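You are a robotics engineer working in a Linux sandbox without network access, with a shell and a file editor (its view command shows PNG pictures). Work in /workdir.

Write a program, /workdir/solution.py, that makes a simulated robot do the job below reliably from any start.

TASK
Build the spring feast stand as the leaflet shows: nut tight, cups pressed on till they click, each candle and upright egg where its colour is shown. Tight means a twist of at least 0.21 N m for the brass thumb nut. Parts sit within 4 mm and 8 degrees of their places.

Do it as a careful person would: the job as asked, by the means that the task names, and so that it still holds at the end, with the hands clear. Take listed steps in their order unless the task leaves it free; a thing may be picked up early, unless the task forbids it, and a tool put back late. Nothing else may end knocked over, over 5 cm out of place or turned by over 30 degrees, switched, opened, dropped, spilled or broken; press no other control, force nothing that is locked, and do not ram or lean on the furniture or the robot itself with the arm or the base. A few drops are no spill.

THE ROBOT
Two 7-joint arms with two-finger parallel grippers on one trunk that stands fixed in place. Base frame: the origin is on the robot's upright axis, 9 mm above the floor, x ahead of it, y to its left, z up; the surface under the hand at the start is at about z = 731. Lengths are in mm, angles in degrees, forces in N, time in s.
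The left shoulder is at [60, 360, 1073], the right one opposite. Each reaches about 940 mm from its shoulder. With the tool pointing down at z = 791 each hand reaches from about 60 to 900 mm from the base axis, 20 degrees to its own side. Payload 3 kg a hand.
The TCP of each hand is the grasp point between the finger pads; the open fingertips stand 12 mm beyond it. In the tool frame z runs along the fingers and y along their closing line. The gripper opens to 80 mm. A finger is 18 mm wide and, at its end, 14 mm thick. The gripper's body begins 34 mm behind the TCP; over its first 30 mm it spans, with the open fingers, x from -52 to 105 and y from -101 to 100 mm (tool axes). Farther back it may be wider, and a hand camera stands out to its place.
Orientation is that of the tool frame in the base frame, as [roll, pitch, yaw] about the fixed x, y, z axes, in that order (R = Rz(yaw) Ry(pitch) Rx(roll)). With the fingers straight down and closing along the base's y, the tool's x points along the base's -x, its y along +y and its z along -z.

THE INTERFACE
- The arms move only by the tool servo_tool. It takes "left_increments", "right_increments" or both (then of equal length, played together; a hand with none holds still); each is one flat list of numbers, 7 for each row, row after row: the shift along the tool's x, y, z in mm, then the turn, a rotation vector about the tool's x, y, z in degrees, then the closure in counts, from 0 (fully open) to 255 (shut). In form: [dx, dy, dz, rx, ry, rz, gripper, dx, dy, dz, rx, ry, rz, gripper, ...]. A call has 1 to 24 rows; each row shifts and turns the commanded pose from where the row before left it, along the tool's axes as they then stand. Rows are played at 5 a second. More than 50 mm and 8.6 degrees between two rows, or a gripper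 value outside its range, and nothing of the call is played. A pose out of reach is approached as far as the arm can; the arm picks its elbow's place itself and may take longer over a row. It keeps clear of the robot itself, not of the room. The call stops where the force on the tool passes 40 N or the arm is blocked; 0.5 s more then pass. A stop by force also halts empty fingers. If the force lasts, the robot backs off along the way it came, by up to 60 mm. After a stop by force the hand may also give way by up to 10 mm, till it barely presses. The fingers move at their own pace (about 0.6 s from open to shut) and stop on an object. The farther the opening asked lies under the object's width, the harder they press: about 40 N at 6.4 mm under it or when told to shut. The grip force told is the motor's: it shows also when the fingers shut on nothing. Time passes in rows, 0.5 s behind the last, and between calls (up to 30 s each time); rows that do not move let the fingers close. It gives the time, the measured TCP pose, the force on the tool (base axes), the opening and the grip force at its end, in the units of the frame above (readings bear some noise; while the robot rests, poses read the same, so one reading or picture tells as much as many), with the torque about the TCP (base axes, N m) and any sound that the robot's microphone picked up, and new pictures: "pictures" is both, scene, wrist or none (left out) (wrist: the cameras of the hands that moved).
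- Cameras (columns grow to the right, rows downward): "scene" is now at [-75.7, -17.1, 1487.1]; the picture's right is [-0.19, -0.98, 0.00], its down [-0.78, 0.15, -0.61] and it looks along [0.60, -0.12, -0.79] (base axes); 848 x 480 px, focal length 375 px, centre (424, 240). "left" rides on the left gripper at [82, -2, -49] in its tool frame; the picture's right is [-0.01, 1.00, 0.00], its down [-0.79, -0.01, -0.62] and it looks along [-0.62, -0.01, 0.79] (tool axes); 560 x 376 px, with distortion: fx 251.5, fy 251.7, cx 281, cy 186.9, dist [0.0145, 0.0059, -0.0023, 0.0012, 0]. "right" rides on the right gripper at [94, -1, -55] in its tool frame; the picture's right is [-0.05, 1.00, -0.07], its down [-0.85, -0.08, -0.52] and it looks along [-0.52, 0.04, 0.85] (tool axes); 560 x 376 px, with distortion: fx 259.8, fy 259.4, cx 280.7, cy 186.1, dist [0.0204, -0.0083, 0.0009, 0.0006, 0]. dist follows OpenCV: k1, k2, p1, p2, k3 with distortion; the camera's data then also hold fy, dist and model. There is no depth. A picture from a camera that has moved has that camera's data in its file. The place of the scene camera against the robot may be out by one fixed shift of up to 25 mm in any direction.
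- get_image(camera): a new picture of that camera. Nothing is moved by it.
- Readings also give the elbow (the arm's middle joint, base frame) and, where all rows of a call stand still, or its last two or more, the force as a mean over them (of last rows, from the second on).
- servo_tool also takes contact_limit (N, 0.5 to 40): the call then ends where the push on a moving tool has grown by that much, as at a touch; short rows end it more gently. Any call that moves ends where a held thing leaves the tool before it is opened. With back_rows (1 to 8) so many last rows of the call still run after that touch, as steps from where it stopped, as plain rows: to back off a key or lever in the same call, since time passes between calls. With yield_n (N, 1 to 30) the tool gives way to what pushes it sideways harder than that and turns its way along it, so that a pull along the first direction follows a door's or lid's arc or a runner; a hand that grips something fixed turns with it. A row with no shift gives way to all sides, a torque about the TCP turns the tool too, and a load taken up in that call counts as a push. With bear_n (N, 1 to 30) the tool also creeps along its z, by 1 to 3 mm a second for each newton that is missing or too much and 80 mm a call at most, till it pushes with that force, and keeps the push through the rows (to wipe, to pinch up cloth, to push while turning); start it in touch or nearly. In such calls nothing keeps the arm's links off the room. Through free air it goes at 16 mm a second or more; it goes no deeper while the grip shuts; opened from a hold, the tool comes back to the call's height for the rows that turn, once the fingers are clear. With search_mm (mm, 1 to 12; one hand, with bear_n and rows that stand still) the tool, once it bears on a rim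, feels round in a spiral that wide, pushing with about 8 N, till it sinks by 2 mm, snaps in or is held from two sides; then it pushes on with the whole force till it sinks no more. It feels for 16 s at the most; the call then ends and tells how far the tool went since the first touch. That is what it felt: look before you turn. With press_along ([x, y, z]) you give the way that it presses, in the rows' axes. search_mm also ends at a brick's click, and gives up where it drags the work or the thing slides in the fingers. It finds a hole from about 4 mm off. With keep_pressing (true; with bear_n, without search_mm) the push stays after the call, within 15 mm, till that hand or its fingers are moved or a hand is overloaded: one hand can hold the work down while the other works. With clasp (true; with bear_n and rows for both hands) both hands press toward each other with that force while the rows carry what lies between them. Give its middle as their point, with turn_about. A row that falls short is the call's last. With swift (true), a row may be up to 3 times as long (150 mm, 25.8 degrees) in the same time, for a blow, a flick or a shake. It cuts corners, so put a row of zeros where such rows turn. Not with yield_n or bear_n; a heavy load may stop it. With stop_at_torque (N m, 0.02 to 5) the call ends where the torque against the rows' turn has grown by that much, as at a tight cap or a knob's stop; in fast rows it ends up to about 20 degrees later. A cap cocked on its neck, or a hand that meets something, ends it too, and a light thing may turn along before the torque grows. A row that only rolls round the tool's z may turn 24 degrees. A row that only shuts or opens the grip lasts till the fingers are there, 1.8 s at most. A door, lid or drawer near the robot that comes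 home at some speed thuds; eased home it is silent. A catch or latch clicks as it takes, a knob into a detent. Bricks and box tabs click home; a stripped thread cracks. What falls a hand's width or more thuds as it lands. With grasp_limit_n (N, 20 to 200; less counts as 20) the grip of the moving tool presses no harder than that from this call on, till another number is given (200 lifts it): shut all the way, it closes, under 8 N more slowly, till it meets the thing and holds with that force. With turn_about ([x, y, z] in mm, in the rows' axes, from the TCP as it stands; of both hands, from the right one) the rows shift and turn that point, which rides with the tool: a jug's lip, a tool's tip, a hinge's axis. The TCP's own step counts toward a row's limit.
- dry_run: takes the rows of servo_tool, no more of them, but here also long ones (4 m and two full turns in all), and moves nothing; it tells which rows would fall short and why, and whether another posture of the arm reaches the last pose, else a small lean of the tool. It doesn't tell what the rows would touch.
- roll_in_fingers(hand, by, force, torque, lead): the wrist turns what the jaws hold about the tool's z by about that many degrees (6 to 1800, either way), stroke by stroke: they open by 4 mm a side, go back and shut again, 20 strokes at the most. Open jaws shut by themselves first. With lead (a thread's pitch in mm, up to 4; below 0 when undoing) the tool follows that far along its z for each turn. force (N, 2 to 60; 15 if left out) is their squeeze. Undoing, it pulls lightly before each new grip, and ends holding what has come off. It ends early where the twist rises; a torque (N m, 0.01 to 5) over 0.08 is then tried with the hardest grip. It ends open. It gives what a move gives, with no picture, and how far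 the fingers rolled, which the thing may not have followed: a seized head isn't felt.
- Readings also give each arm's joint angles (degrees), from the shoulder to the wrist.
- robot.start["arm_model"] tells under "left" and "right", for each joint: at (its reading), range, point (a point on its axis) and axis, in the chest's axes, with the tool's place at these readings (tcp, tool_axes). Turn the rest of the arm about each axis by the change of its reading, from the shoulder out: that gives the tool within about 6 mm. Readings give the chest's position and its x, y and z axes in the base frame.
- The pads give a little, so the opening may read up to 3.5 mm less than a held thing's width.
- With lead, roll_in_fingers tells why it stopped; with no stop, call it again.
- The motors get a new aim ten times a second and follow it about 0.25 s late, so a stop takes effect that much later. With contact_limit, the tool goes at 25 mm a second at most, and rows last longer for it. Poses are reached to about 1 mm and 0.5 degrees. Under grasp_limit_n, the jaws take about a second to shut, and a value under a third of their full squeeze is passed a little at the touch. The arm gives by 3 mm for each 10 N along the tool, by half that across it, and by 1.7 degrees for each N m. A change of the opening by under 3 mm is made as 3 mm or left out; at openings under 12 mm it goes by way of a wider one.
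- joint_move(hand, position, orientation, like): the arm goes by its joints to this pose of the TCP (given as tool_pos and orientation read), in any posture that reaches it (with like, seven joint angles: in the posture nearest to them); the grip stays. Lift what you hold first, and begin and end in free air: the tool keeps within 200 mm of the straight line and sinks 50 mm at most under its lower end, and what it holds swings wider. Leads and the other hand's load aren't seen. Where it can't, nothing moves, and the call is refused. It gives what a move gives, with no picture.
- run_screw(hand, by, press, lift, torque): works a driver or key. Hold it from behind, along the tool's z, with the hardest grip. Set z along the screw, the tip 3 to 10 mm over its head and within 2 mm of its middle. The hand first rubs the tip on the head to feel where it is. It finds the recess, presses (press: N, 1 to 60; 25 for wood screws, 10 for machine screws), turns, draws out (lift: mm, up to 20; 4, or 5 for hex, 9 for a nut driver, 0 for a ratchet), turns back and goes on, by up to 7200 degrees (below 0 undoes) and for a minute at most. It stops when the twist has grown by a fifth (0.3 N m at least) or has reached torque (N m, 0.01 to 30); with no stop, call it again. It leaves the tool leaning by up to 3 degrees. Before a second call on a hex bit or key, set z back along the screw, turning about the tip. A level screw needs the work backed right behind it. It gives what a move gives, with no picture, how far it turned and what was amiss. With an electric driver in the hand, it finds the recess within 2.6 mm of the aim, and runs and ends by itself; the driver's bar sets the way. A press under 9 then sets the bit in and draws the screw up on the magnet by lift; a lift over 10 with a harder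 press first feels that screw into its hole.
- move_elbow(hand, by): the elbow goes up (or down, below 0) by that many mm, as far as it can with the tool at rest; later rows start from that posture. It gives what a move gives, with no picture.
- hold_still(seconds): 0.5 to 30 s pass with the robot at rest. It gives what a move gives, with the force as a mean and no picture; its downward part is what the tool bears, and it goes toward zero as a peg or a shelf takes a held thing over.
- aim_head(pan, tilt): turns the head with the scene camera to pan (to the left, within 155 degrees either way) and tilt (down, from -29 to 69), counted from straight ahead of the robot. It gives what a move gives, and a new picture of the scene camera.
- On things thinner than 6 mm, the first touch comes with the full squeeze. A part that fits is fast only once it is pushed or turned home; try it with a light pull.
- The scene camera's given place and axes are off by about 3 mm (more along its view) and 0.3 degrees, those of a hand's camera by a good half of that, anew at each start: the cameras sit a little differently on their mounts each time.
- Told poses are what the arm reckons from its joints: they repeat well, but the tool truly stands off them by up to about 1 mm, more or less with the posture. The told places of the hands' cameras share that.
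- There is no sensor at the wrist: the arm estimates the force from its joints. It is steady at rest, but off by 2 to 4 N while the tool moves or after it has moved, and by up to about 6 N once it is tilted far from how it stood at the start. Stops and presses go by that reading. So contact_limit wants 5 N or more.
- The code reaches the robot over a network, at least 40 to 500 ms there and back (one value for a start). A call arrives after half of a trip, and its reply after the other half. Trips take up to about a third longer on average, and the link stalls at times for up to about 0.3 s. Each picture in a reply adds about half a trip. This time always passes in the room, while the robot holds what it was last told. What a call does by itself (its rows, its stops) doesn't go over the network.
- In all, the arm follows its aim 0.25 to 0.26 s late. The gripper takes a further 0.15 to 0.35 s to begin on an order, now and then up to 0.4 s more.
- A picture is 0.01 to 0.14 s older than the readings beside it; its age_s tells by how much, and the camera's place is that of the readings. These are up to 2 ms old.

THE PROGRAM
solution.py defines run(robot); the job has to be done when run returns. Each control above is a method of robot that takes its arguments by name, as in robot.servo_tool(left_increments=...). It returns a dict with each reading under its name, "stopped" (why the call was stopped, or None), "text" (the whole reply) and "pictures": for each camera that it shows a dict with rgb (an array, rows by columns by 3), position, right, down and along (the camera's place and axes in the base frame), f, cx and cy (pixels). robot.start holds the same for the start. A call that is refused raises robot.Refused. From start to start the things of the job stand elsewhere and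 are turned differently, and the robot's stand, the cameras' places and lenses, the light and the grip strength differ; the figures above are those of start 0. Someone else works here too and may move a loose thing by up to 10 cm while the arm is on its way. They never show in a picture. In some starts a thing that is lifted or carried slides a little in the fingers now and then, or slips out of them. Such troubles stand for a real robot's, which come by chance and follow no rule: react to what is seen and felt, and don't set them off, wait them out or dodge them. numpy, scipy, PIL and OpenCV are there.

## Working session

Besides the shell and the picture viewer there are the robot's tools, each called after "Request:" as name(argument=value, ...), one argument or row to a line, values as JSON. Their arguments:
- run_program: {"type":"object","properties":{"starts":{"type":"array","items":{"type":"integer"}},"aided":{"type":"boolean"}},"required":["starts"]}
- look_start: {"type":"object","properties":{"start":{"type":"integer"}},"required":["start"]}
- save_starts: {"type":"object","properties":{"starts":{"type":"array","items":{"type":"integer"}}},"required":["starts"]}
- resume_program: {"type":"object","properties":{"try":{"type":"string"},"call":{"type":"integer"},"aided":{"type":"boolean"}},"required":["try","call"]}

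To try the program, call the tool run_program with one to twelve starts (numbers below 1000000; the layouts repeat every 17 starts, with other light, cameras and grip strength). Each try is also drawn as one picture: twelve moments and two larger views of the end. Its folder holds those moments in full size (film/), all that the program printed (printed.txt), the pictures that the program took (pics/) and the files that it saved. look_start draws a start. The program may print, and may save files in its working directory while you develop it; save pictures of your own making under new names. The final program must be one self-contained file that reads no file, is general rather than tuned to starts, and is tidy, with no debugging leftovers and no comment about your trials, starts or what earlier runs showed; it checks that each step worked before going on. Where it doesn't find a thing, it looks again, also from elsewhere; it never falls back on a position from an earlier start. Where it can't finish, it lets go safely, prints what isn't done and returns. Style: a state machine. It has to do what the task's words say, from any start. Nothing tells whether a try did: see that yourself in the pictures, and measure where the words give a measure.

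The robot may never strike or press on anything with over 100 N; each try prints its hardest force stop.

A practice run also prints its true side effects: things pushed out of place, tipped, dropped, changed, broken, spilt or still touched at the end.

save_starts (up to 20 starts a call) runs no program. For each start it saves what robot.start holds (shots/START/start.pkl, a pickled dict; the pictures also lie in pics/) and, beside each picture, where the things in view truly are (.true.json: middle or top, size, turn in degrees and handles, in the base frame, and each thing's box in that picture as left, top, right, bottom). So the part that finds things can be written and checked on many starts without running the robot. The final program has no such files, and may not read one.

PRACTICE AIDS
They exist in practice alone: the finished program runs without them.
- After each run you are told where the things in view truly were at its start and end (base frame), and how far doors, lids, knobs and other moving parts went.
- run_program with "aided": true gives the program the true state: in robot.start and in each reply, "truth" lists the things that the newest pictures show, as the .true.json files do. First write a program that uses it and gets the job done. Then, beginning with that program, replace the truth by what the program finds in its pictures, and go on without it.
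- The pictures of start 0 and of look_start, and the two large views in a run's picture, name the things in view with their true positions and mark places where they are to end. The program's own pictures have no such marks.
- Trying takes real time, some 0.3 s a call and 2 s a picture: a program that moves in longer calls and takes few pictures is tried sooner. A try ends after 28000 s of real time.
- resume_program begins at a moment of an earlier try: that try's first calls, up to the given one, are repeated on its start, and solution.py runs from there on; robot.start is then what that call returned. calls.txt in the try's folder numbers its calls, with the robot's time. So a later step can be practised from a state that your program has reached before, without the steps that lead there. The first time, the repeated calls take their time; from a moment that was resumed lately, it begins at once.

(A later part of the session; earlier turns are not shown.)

View /workdir/v/m0.png

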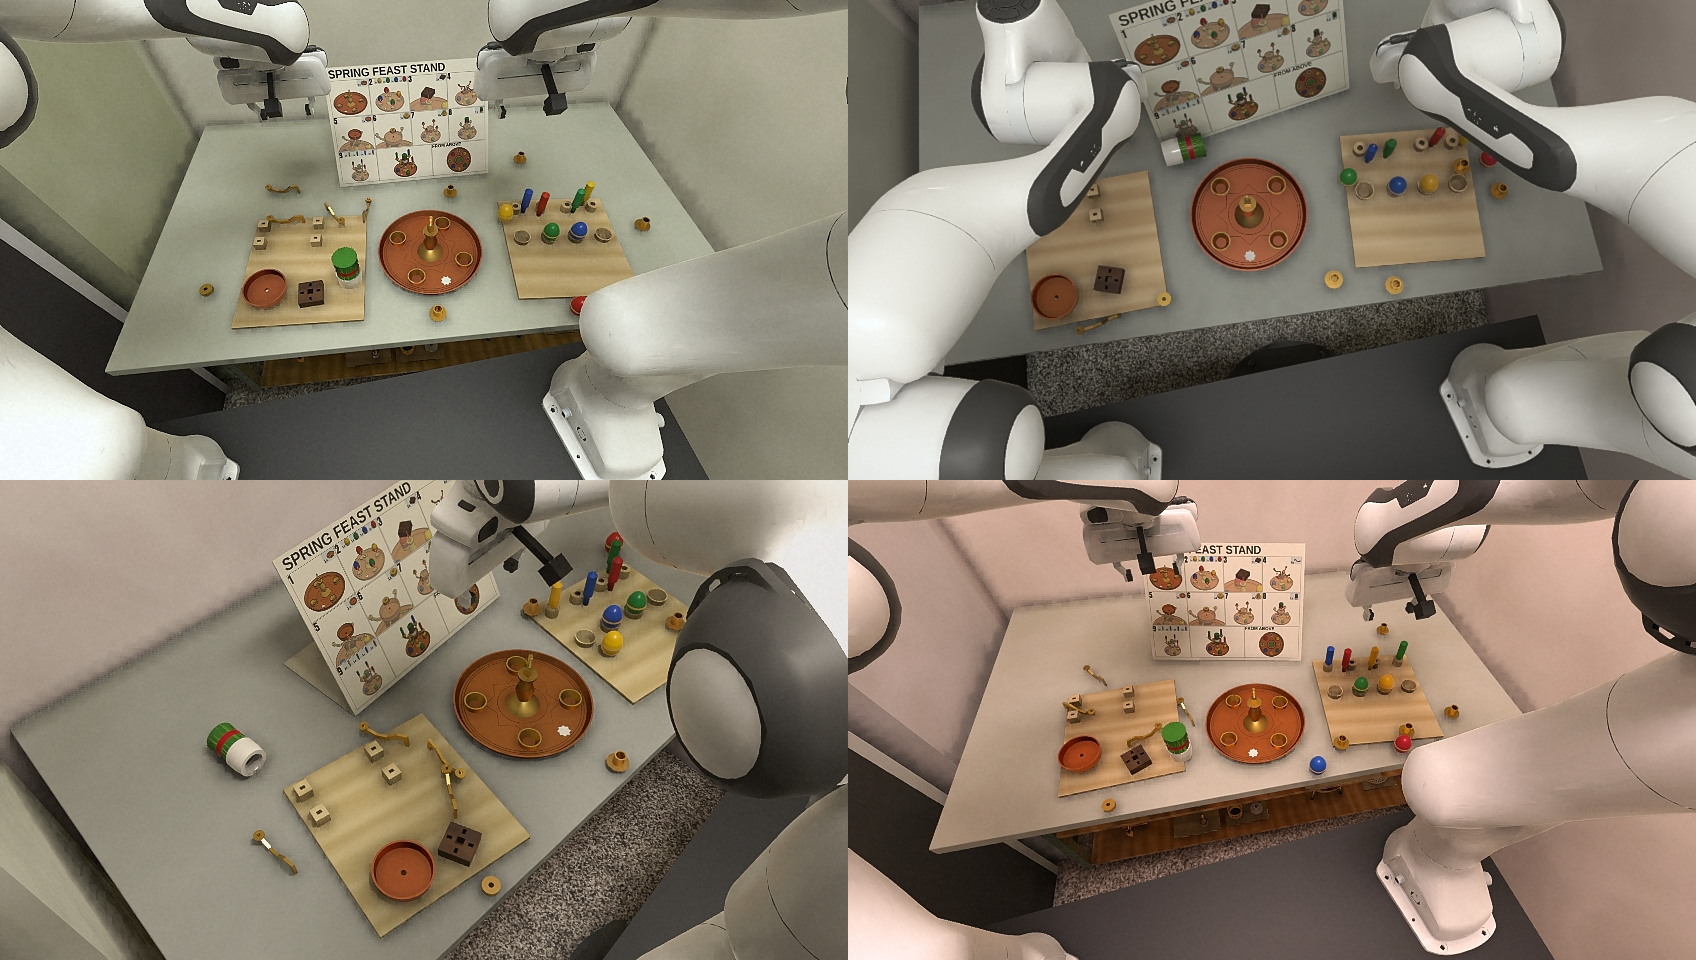

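View /workdir/v/m1.png

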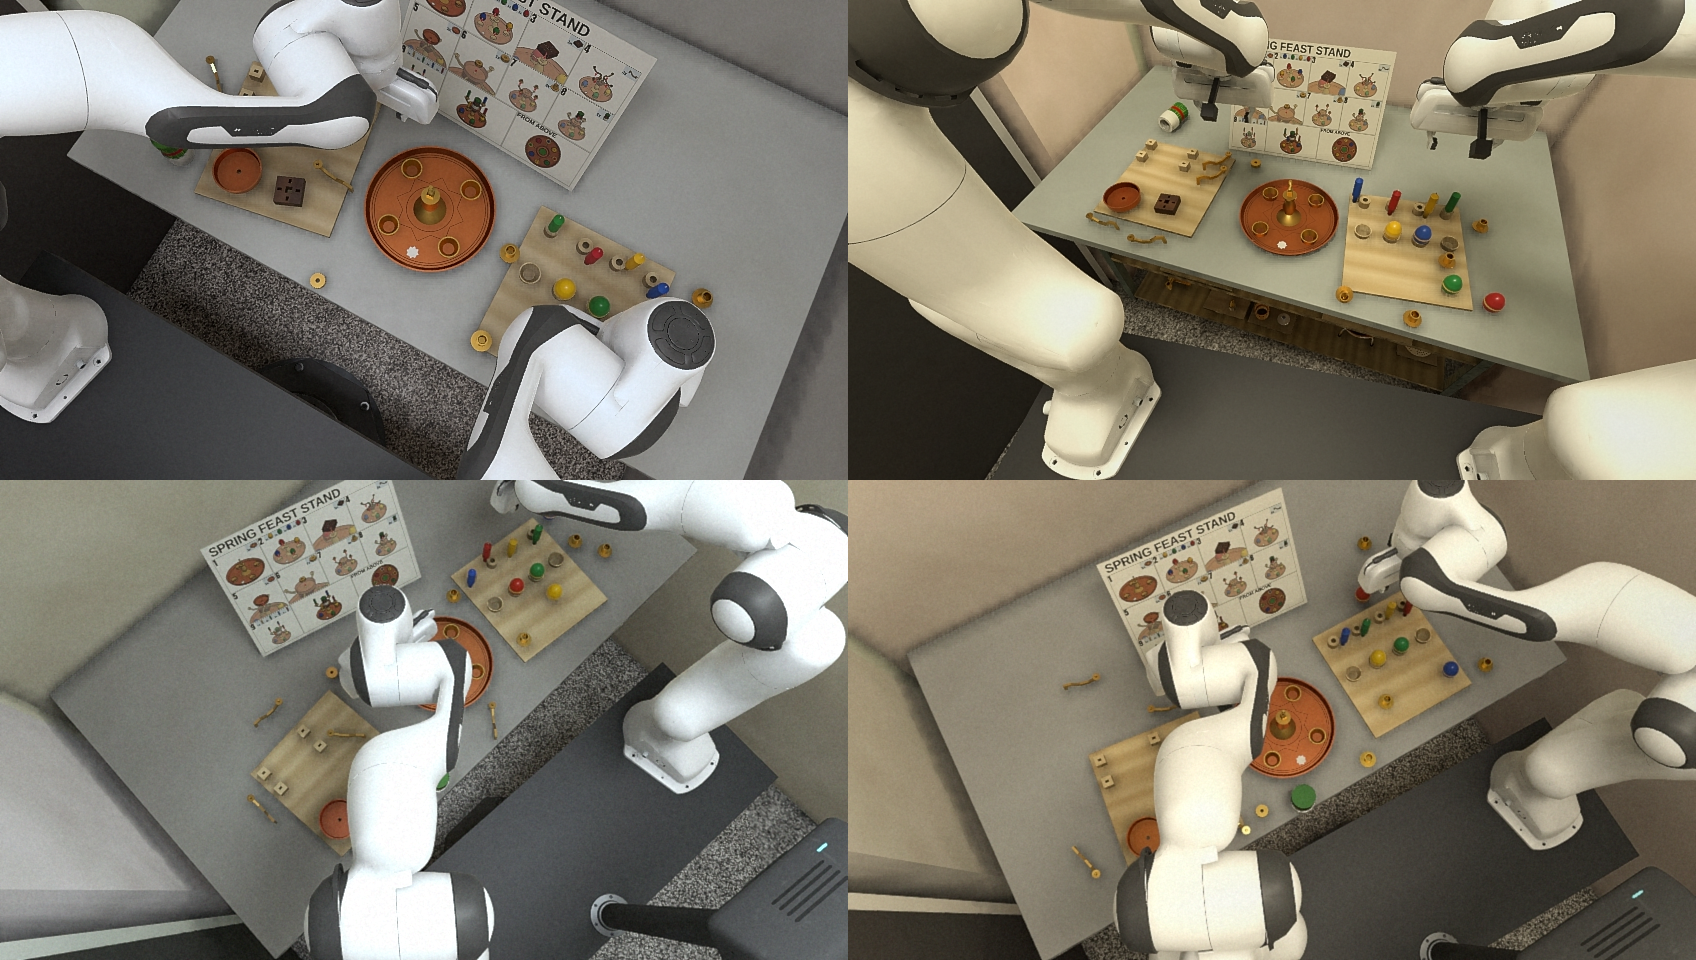

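View /workdir/v/m2.png

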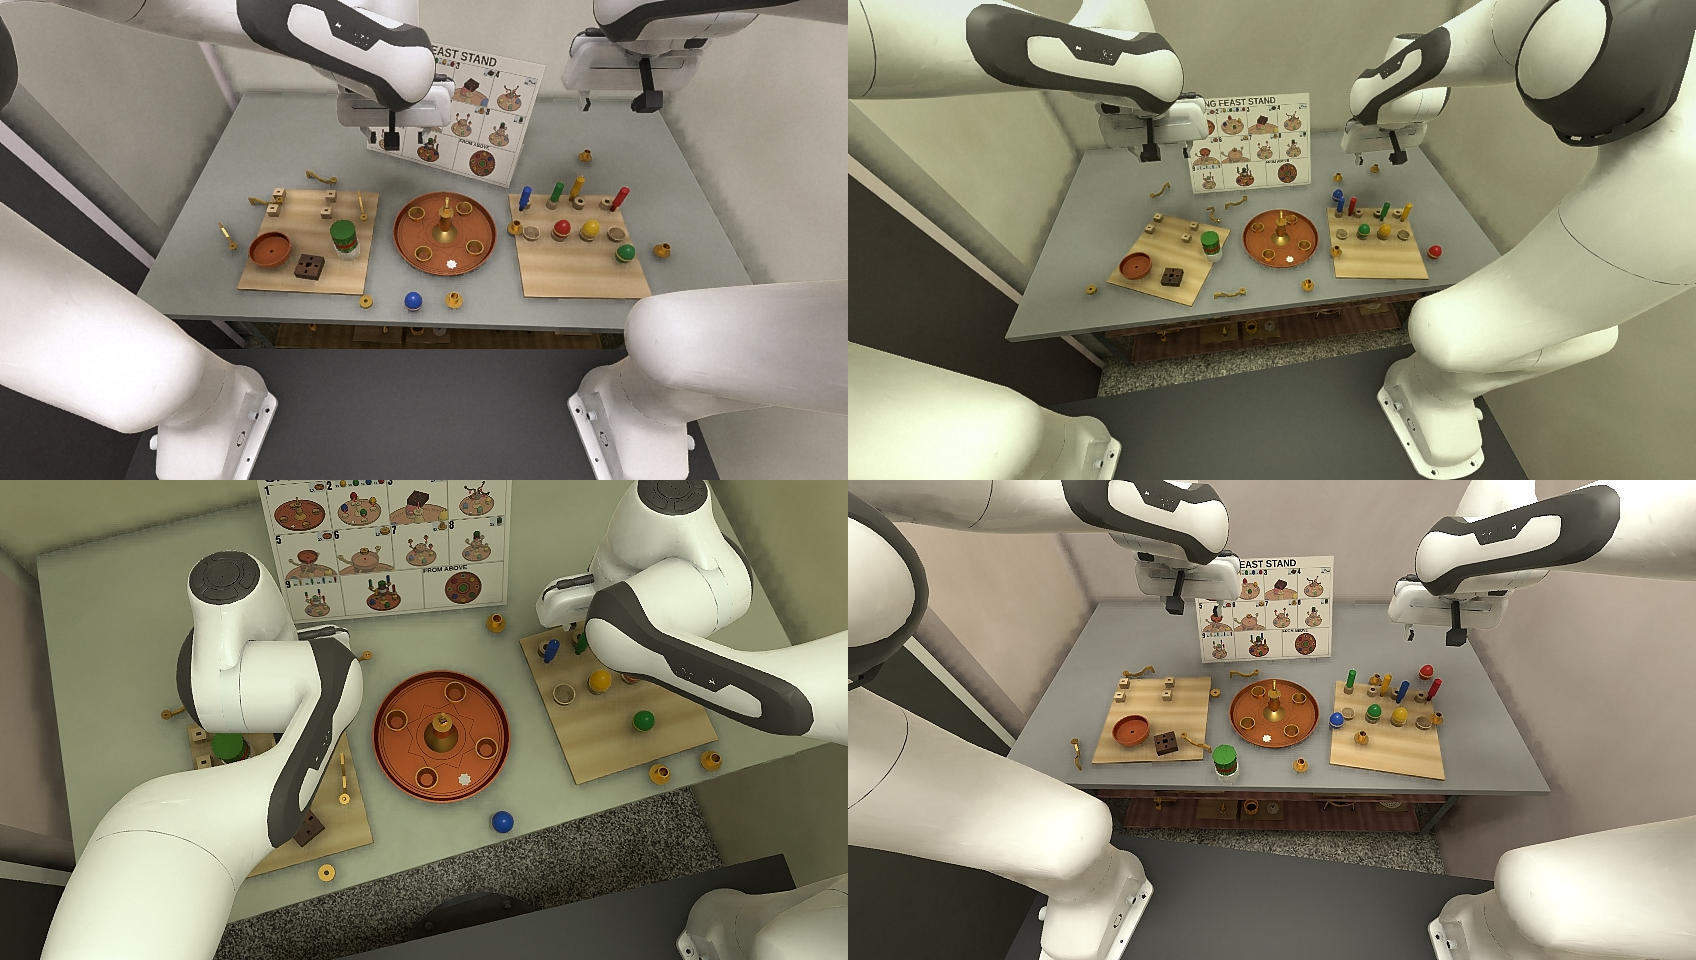

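View /workdir/v/m3.png

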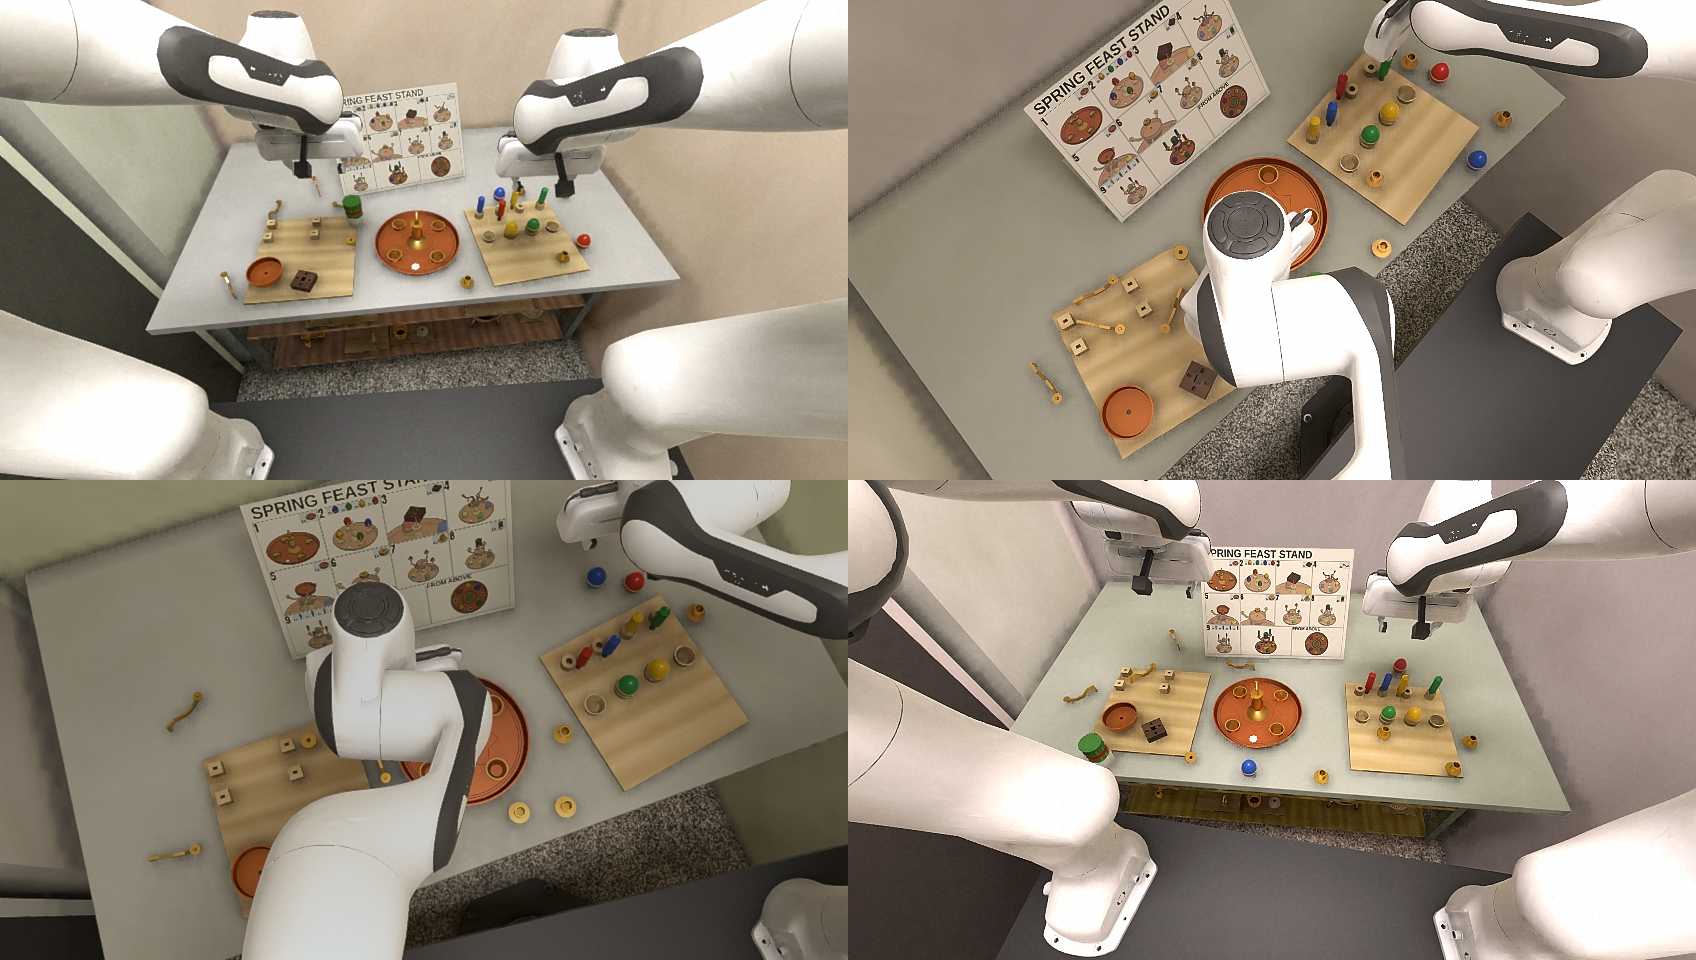

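```bash
cd /workdir && mkdir -p dev && cat > dev/base.py <<'EOF'
import numpy as np, cv2, math, pickle
from scipy.spatial.transform import Rotation as Rot

def rpy(o): return Rot.from_euler('xyz', o, degrees=True).as_matrix()
def rotv(v): return Rot.from_rotvec(np.asarray(v,float), degrees=True).as_matrix()
def rz(a): return rotv([0,0,a])
def ry(a): return rotv([0,a,0])
def rx(a): return rotv([a,0,0])
DOWN=np.diag([-1.,1,-1])
def down(yaw=0): return rz(yaw)@DOWN
def unit(v):
    v=np.asarray(v,float); return v/np.linalg.norm(v)

class Cam:
    def __init__(s,d):
        s.rgb=d.get('rgb'); s.p=np.array(d['position'],float)
        R=np.array([d['right'],d['down'],d['along']],float).T
        u,_,vt=np.linalg.svd(R); s.R=u@vt
        s.K=np.array([[d['f'],0,d['cx']],[0,d.get('fy',d['f']),d['cy']],[0,0,1.]])
        s.dist=np.array(d.get('dist',[0]*5),float)
    def proj(s,P):
        P=np.asarray(P,float); q=(P.reshape(-1,3)-s.p)@s.R
        uv,_=cv2.projectPoints(q,np.zeros(3),np.zeros(3),s.K,s.dist)
        return uv.reshape(P.shape[:-1]+(2,))
    def ray(s,uv):
        uv=np.asarray(uv,float)
        n=cv2.undistortPoints(uv.reshape(-1,1,2),s.K,s.dist).reshape(-1,2)
        d=np.c_[n,np.ones(len(n))]@s.R.T
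        d/=np.linalg.norm(d,axis=1)[:,None]
        return d.reshape(uv.shape[:-1]+(3,))
    def hit(s,uv,z):
        d=s.ray(uv); t=(z-s.p[2])/d[...,2]
        return s.p+d*t[...,None]

class Bot:
    def __init__(s,robot):
        s.r=robot; s.last=robot.start; s.grip={'left':0,'right':0}
        s.mount={}
        for h in ('left','right'):
            if h in robot.start['pictures']:
                c=Cam(robot.start['pictures'][h]); p,R=s.pose(h)
                s.mount[h]=(R.T@(c.p-p),R.T@c.R)
    def pose(s,h): return np.array(s.last[h+'_tool_pos'],float), rpy(s.last[h+'_orientation'])
    def rows(s,h,targets,step=45,turn=8,grip=None):
        p,R=s.pose(h); rows=[]
        g=s.grip[h] if grip is None else grip
        for (p1,R1) in targets:
            p1=np.asarray(p1,float); R1=R if R1 is None else R1
            w=Rot.from_matrix(R.T@R1).as_rotvec(degrees=True)
            n=max(1,math.ceil(np.linalg.norm(p1-p)/step),math.ceil(np.linalg.norm(w)/turn))
            d=(p1-p)/n
            for i in range(n):
                rows.append(list(R.T@d)+list(w/n)+[g]); R=R@rotv(w/n)
            p=p1
        return rows
    def servo(s,h,rows,**kw):
        pics=kw.pop('pictures',None)
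        for i in range(0,len(rows),24):
            k=dict(kw)
            if pics and i+24>=len(rows): k['pictures']=pics
            r=s.r.servo_tool(**{h+'_increments':[float(x) for row in rows[i:i+24] for x in row]},**k)
            s.last={**s.last,**r}
            if r['stopped']:
                print('STOP',r['stopped']); break
        return r
    def move(s,h,p,R=None,step=45,turn=8,grip=None,**kw):
        if grip is not None: s.grip[h]=grip
        return s.servo(h,s.rows(h,[(p,R)],step,turn),**kw)
    def width(s,h,w,**kw):
        s.grip[h]=float(np.clip(255*(1-w/80),0,255))
        return s.servo(h,[[0]*6+[s.grip[h]]],**kw)
    def shot(s,c):
        r=s.r.get_image(camera=c); s.truth=r.get('truth')
        return Cam(r['pictures'][c])
    def look(s,h,target,dist,R):
        mp,mR=s.mount[h]
        cp=np.asarray(target,float)-dist*(R@mR)[:,2]
        s.move(h,cp-R@mp,R)
        return s.shot(h)
EOF
python3 -c "
import sys; sys.path.insert(0,'dev')
from base import *
s=pickle.load(open('shots/0/start.pkl','rb'))
c=Cam(s['pictures']['scene'])
print(c.hit([[340,187],[490,180],[206,290],[437,314],[450,191],[520,158],[643,224],[106,373],[205,125],[610,103]],735))
r=Cam(s['pictures']['right']);l=Cam(s['pictures']['left'])
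print(r.hit([[255,212],[490,203]],735), l.hit([[237,120]],735))
"

```

```text
[[ 723.61545611   70.98435049  735.        ]
 [ 670.25261719 -355.23046125  735.        ]
 [ 445.07108975  391.44324194  735.        ]
 [ 285.47860669 -116.04284435  735.        ]
 [ 648.84878193 -231.70730555  735.        ]
 [ 745.40671458 -473.15127446  735.        ]
 [ 435.19477627 -699.10853971  735.        ]
 [ 284.83981583  556.75123247  735.        ]
 [1100.99578831  493.26511797  735.        ]
 [ 964.50221895 -884.42027381  735.        ]]
[[ 687.38357747 -353.12350658  735.        ]
 [ 710.94728902  101.60280596  735.        ]] [[709.96688217  66.50592625 735.        ]]
```

```bash
cd /workdir && cat >> dev/base.py <<'EOF'

def triang(obs):
    A=np.zeros((3,3)); b=np.zeros(3)
    for c,uv in obs:
        d=c.ray(uv); M=np.eye(3)-np.outer(d,d); A+=M; b+=M@c.p
    P=np.linalg.solve(A,b)
    return P,[round(float(np.linalg.norm(c.proj(P)-uv)),1) for c,uv in obs]
EOF
python3 -c "
import sys; sys.path.insert(0,'dev')
from base import *
s=pickle.load(open('shots/0/start.pkl','rb'))
c=Cam(s['pictures']['scene'])
r=Cam(s['pictures']['right']);l=Cam(s['pictures']['left'])
print(triang([(c,(459,160)),(r,(302,234))]))
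print(triang([(c,(351,103)),(r,(497,337))]))
print(triang([(c,(405,165)),(r,(383,225)),(l,(91,136))]))
"
cat > dev/e1.py <<'EOF'
def run(robot):
    b=Bot(robot)
    print([ (t['name'],t['centre']) for t in robot.start['truth']] if isinstance(robot.start.get('truth'),list) else robot.start.get('truth'))
    b.move('left',[450,400,1080],down(0))
    print(b.last['text'])
    u=unit([-53,-426,0]); n=np.array([-u[1],u[0],0]); yaw=math.degrees(math.atan2(n[1],n[0]))
    o=np.array([697,-142,731.]); up=unit(n*math.sin(math.radians(25))+np.array([0,0,1])*math.cos(math.radians(25)))
    R=rz(yaw)@ry(-20)@DOWN
    b.look('right',o+up*170,330,R)
    for hh in (260,170,70):
        for x in ((-110,110) if hh!=170 else (110,-110)):
            b.look('right',o+up*(hh+15)+u*x,175,R)
    b.move('right',[500,-300,1000],down(0))
    # stand
    b.look('right',[446,-135,780],280,ry(25)@DOWN)
    b.look('right',[446,-135,830],170,ry(0)@DOWN)
    b.move('right',[450,-400,1000],down(0))
    b.look('right',[435,-699,745],130,rz(-60)@DOWN)
    b.look('right',[435,-699,745],150,rz(-60)@ry(-25)@DOWN)
    b.look('right',[435,-699,745],140,rz(-60)@ry(25)@DOWN)
    b.move('right',[450,-600,1000],down(0))
    b.look('right',[470,-450,770],210,DOWN)
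    b.move('right',[450,-500,1080],down(0))
    b.look('left',[445,391,740],125,DOWN)
    b.look('left',[445,391,740],140,ry(-20)@DOWN)
    b.move('left',[450,350,880],down(0))
    b.look('left',[398,239,750],150,DOWN)
    b.look('left',[372,144,750],200,ry(20)@DOWN)
    b.move('left',[600,250,900],down(0))
    b.look('left',[719,219,744],130,rz(-13)@DOWN)
    b.look('left',[719,219,744],150,rz(-13)@ry(-20)@DOWN)
    b.look('left',[719,219,744],140,rz(-13)@ry(25)@DOWN)
    b.move('left',[600,250,900],down(0))
    b.look('left',[595,203,756],140,DOWN)
    b.look('left',[592,50,750],200,DOWN)
    b.move('left',[450,500,1080],down(0))
    b.shot('scene')
    print(b.truth)
EOF
cat dev/base.py dev/e1.py > solution.py
```

```text
(array([ 710.59217857, -271.12823328,  784.76593009]), [1.3, 2.1])
(array([818.9011804 ,   3.2306916 , 928.25361173]), [1.5, 2.9])
(array([ 718.31907928, -119.16088699,  774.51681791]), [4.1, 4.1, 4.1])
```

Request:
run_program(
  starts=[0],
  aided=true,
)

```text
start 0: the program ran to its end; ended at 58 s after 54 calls; force stops 0; side effects: none; picture: runs/003_start0/film.png
truly, at the start (base frame, mm): copper feast stand middle [446.0, -135.0, 795.0], turned -78.0 degrees; walnut hub block middle [372.0, 144.0, 749.0], turned -91.0 degrees; copper top dish middle [398.0, 239.0, 753.0], turned -64.0 degrees; ribboned wheat pot middle [400.0, 58.0, 783.0], turned -112.0 degrees; brass candle arm middle [719.0, 219.0, 744.0], turned 77.0 degrees; red feast candle middle [502.0, -433.0, 781.0], turned -96.0 degrees; red wooden egg middle [232.0, -415.0, 756.0], turned 89.0 degrees; brass candle arm middle [592.0, 84.0, 752.0], turned -151.0 degrees; blue feast candle middle [521.0, -397.0, 781.0], turned -153.0 degrees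; blue wooden egg middle [416.0, -495.0, 767.0], turned 162.0 degrees; brass candle arm middle [595.0, 203.0, 756.0], turned 83.0 degrees; green feast candle middle [497.0, -524.0, 781.0], turned 23.0 degrees; green wooden egg middle [426.0, -429.0, 767.0], turned 81.0 degrees; brass candle arm middle [597.0, 2.0, 749.0], turned -14.0 degrees; yellow feast candle middle [516.0, -558.0, 781.0], turned 126.0 degrees; yellow wooden egg middle [506.0, -341.0, 765.0], turned -114.0 degrees
truly, at the end (base frame, mm): copper feast stand middle [446.0, -135.0, 795.0], turned -78.0 degrees; walnut hub block middle [372.0, 144.0, 749.0], turned -91.0 degrees; copper top dish middle [398.0, 239.0, 753.0], turned -64.0 degrees; ribboned wheat pot middle [400.0, 58.0, 783.0], turned -112.0 degrees; brass candle arm middle [719.0, 219.0, 744.0], turned 77.0 degrees; red feast candle middle [502.0, -433.0, 781.0], turned -96.0 degrees; red wooden egg middle [232.0, -415.0, 756.0], turned 89.0 degrees; brass candle arm middle [592.0, 84.0, 752.0], turned -151.0 degrees; blue feast candle middle [521.0, -397.0, 781.0], turned -153.0 degrees; blue wooden egg middle [416.0, -495.0, 767.0], turned 162.0 degrees; brass candle arm middle [595.0, 203.0, 756.0], turned 83.0 degrees; green feast candle middle [497.0, -524.0, 781.0], turned 23.0 degrees; green wooden egg middle [426.0, -429.0, 767.0], turned 81.0 degrees; brass candle arm middle [597.0, 2.0, 749.0], turned -14.0 degrees; yellow feast candle middle [516.0, -558.0, 781.0], turned 126.0 degrees; yellow wooden egg middle [506.0, -341.0, 765.0], turned -114.0 degrees
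.0]
chest position: [0.2, -0.1, 1072.9]
chest axes: [[1.0, 0.0, -0.0001], [0.0, 1.0, 0.0002], [0.0001, -0.0002, 1.0]]
head pan, tilt: [-11.0, 52.4]
[{'name': 'copper feast stand', 'centre': [446.0, -135.0, 795.0], 'size': [253.0, 253.0, 130.0], 'yaw': -78.0, 'tilt': 0, 'foot_top_z': [731.0, 860.0]}, {'name': 'walnut hub block', 'centre': [372.0, 144.0, 749.0], 'size': [51.0, 51.0, 20.0], 'yaw': -91.0, 'tilt': 0, 'foot_top_z': [739.0, 759.0]}, {'name': 'copper top dish', 'centre': [398.0, 239.0, 753.0], 'size': [96.0, 96.0, 28.0], 'yaw': -64.0, 'tilt': 0, 'foot_top_z': [739.0, 767.0]}, {'name': 'ribboned wheat pot', 'centre': [400.0, 58.0, 783.0], 'size': [55.0, 55.0, 87.0], 'yaw': -112.0, 'tilt': 0, 'foot_top_z': [739.0, 826.0]}, {'name': 'brass candle arm', 'centre': [719.0, 219.0, 744.0], 'size': [89.0, 18.0, 37.0], 'yaw': 77.0, 'tilt': 6, 'foot_top_z': [721.0, 768.0]}, {'name': 'red feast candle', 'centre': [502.0, -433.0, 781.0], 'size': [20.0, 20.0, 84.0], 'yaw': -96.0, 'tilt': 0, 'foot_top_z': [739.0, 823.0]}, {'name': 'red wooden egg', 'centre': [232.0, -415.0, 756.0], 'size': [39.0, 39.0, 51.0], 'yaw': 89.0, 'tilt': 0, 'foot_top_z': [731.0, 782.0]}, {'name': 'brass candle arm', 'centre': [592.0, 84.0, 752.0], 'size': [89.0, 18.0, 37.0], 'yaw': -151.0, 'tilt': 0, 'foot_top_z': [734.0, 770.0]}, {'name': 'blue feast candle', 'centre': [521.0, -397.0, 781.0], 'size': [20.0, 20.0, 84.0], 'yaw': -153.0, 'tilt': 0, 'foot_top_z': [739.0, 823.0]}, {'name': 'blue wooden egg', 'centre': [416.0, -495.0, 767.0], 'size': [39.0, 39.0, 51.0], 'yaw': 162.0, 'tilt': 0, 'foot_top_z': [742.0, 793.0]}, {'name': 'brass candle arm', 'centre': [595.0, 203.0, 756.0], 'size': [89.0, 18.0, 37.0], 'yaw': 83.0, 'tilt': 2, 'foot_top_z': [736.0, 776.0]}, {'name': 'green feast candle', 'centre':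 [497.0, -524.0, 781.0], 'size': [20.0, 20.0, 84.0], 'yaw': 23.0, 'tilt': 0, 'foot_top_z': [739.0, 823.0]}, {'name': 'green wooden egg', 'centre': [426.0, -429.0, 767.0], 'size': [39.0, 39.0, 51.0], 'yaw': 81.0, 'tilt': 0, 'foot_top_z': [742.0, 793.0]}, {'name': 'brass candle arm', 'centre': [597.0, 2.0, 749.0], 'size': [89.0, 18.0, 37.0], 'yaw': -14.0, 'tilt': 23, 'foot_top_z': [715.0, 783.0]}, {'name': 'yellow feast candle', 'centre': [516.0, -558.0, 781.0], 'size': [20.0, 20.0, 84.0], 'yaw': 126.0, 'tilt': 0, 'foot_top_z': [739.0, 823.0]}, {'name': 'yellow wooden egg', 'centre': [506.0, -341.0, 765.0], 'size': [39.0, 39.0, 51.0], 'yaw': -114.0, 'tilt': 0, 'foot_top_z': [739.0, 791.0]}]
```

```bash
cd /workdir; ls runs/003_start0 runs/003_start0/pics | tr '\n' ' '; head -c 900 runs/003_start0/calls.txt; grep -A18 '^time_s' runs/003_start0/printed.txt | cut -c1-200 | head -12
cat > dev/mont.py <<'EOF'
import sys, cv2, numpy as np, glob
# usage: mont.py out cols scale flip files...
out,cols,sc,flip=sys.argv[1],int(sys.argv[2]),float(sys.argv[3]),sys.argv[4]
ims=[]
for f in sys.argv[5:]:
    crop=None
    if ':' in f: f,c=f.split(':'); crop=[int(x) for x in c.split(',')]
    im=cv2.imread(f)
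    if crop: im=im[crop[1]:crop[3],crop[0]:crop[2]]
    if flip=='1': im=im[::-1,::-1]
    im=cv2.resize(im,None,fx=sc,fy=sc,interpolation=cv2.INTER_CUBIC if sc>1 else cv2.INTER_AREA)
    cv2.putText(im,f.split('/')[-1][:-4],(3,12),0,0.45,(255,0,255),1)
    ims.append(im)
h=max(i.shape[0] for i in ims); w=max(i.shape[1] for i in ims)
rows=(len(ims)+cols-1)//cols
M=np.zeros((rows*h,cols*w,3),np.uint8)
for k,i in enumerate(ims): M[k//cols*h:k//cols*h+i.shape[0],k%cols*w:k%cols*w+i.shape[1]]=i
cv2.imwrite(out,M)
EOF
F=($(ls runs/003_start0/pics/*.png)); python3 dev/mont.py v/a.png 2 1.6 1 ${F[@]:4:6}
```

```text
runs/003_start0: calls.txt film film.png pics printed.txt solution.py  runs/003_start0/pics: 000_left.json 000_left.png 000_right.json 000_right.png 000_scene.json 000_scene.png 003_right.json 003_right.png 006_right.json 006_right.png 008_right.json 008_right.png 010_right.json 010_right.png 012_right.json 012_right.png 015_right.json 015_right.png 017_right.json 017_right.png 020_right.json 020_right.png 023_right.json 023_right.png 026_right.json 026_right.png 029_right.json 029_right.png 031_right.json 031_right.png 035_right.json 035_right.png 039_left.json 039_left.png 041_left.json 041_left.png 044_left.json 044_left.png 047_left.json 047_left.png 050_left.json 050_left.png 052_left.json 052_left.png 055_left.json 055_left.png 058_left.json 058_left.png 060_left.json 060_left.png 063_scene.json 063_scene.png 1 2.2 s servo_tool
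2 3.8 s servo_tool
3 3.9 s get_image
4 5.5 s servo_tool
5 5.7 s get_image
6 7.3 s servo_tool
7 7.4 s get_image
8 8.5 s servo_tool
9 8.6 s get_image
10 10.3 s servo_tool
11 10.4 s get_image
12 11.6 s servo_tool
13 11.7 s get_image
14 13.4 s servo_tool
15 13.5 s get_image
16 15.1 s servo_tool
17 16.5 s servo_tool
18 16.6 s get_image
19 18.1 s servo_tool
20 18.2 s get_image
21 20.2 s servo_tool
22 22.9 s servo_tool
23 23.0 s get_image
24 24.7 s servo_tool
25 24.8 s get_image
26 27.0 s servo_tool
27 27.1 s get_image
28 30.3 s servo_tool
29 32.5 s servo_tool
30 32.6 s get_image
31 35.0 s servo_tool
32 37.0 s servo_tool
33 37.1 s get_image
34 38.4 s servo_tool
35 38.5 s get_image
36 40.0 s servo_tool
37 41.4 s servo_tool
38 41.5 s get_image
39 43.0 s servo_tool
40 43.0 s get_image
41 44.9 s servo_tool
42 46.3 s servo_tool
43 46.4 s get_image
44 47.7 s servo_tool
45 47.8 s getime_s: 2.2
left_tool_pos: [449.2, 399.9, 1079.2]
left_orientation: [-179.8, 0.1, 179.9]
left_wrist_force: [-0.9, -0.3, -1.8]
left_moment: [0.17, -0.15, -0.01]
left_gripper_width: 80.1
left_gripper_force: 0.1
left_joint angles: [3.7, -28.4, -9.0, 145.6, -4.6, 62.5, -2.1]
left_elbow: [-18.2, 377.9, 1390.0]
right_tool_pos: [492.0, -318.2, 1071.8]
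right_orientation: [-180.0, 0.0, -180.0]
right_wrist_force: [-0.7, 0.4, -0.2]
```

View /workdir/v/a.png

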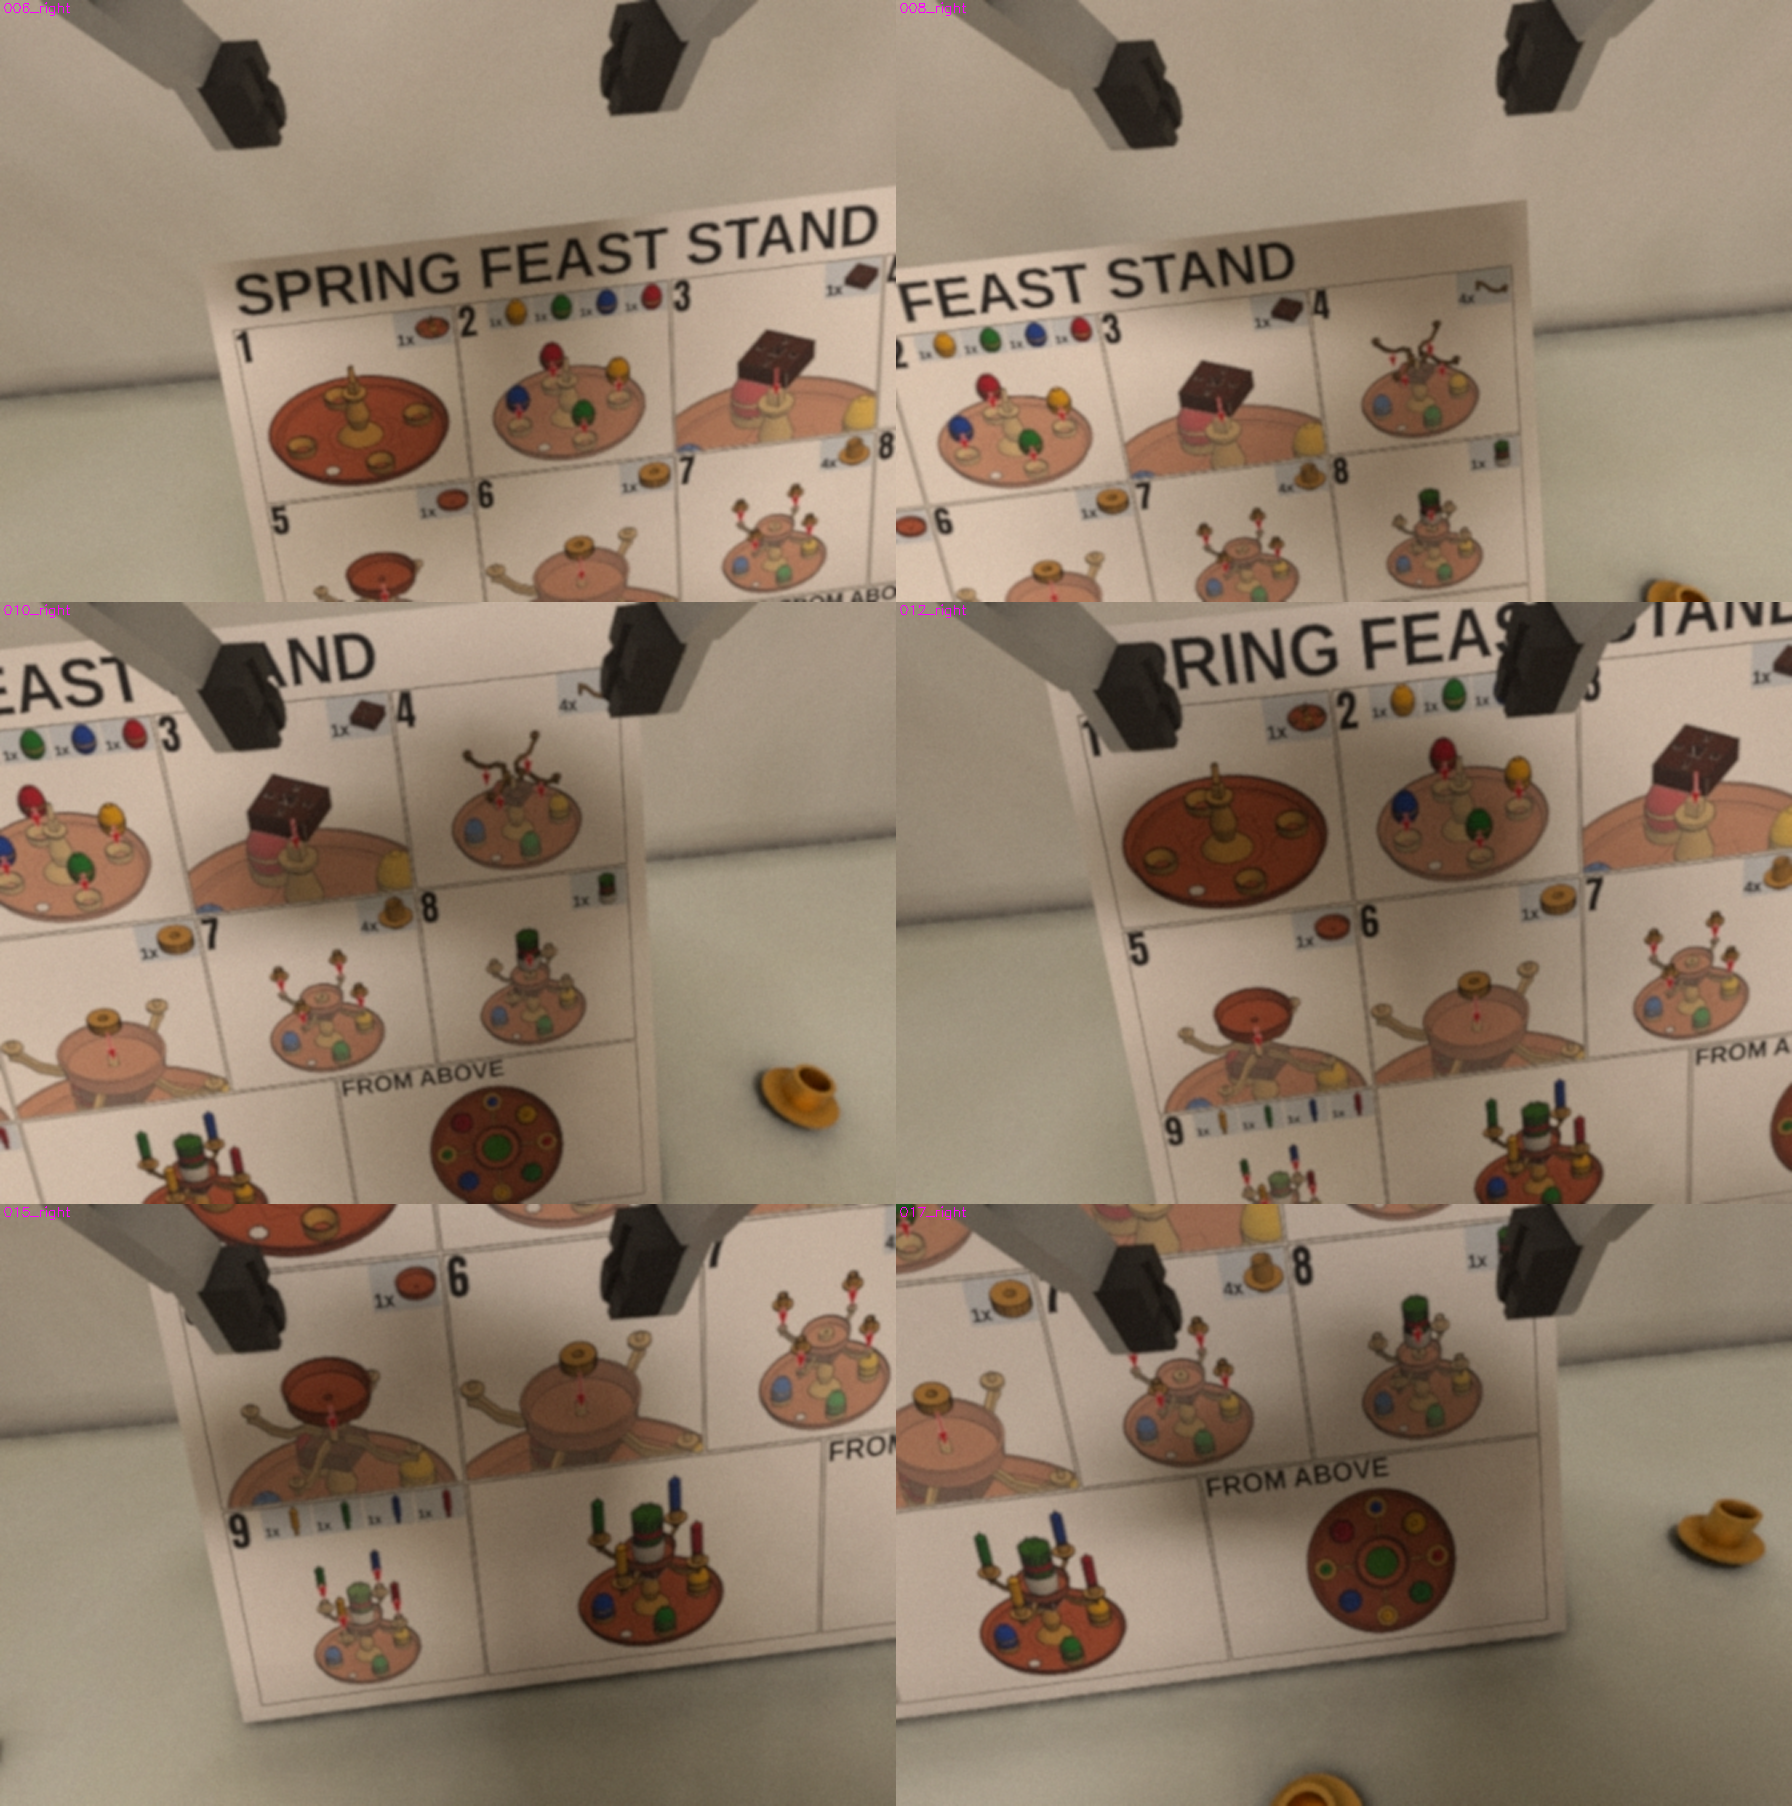

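```bash
cd /workdir && F=($(ls runs/003_start0/pics/*.png)); python3 dev/mont.py v/a.png 2 1.5 1 ${F[@]:10:6};  python3 dev/mont.py v/b.png 3 1.15 1 ${F[@]:16:9}
```

```text
(no output)
```

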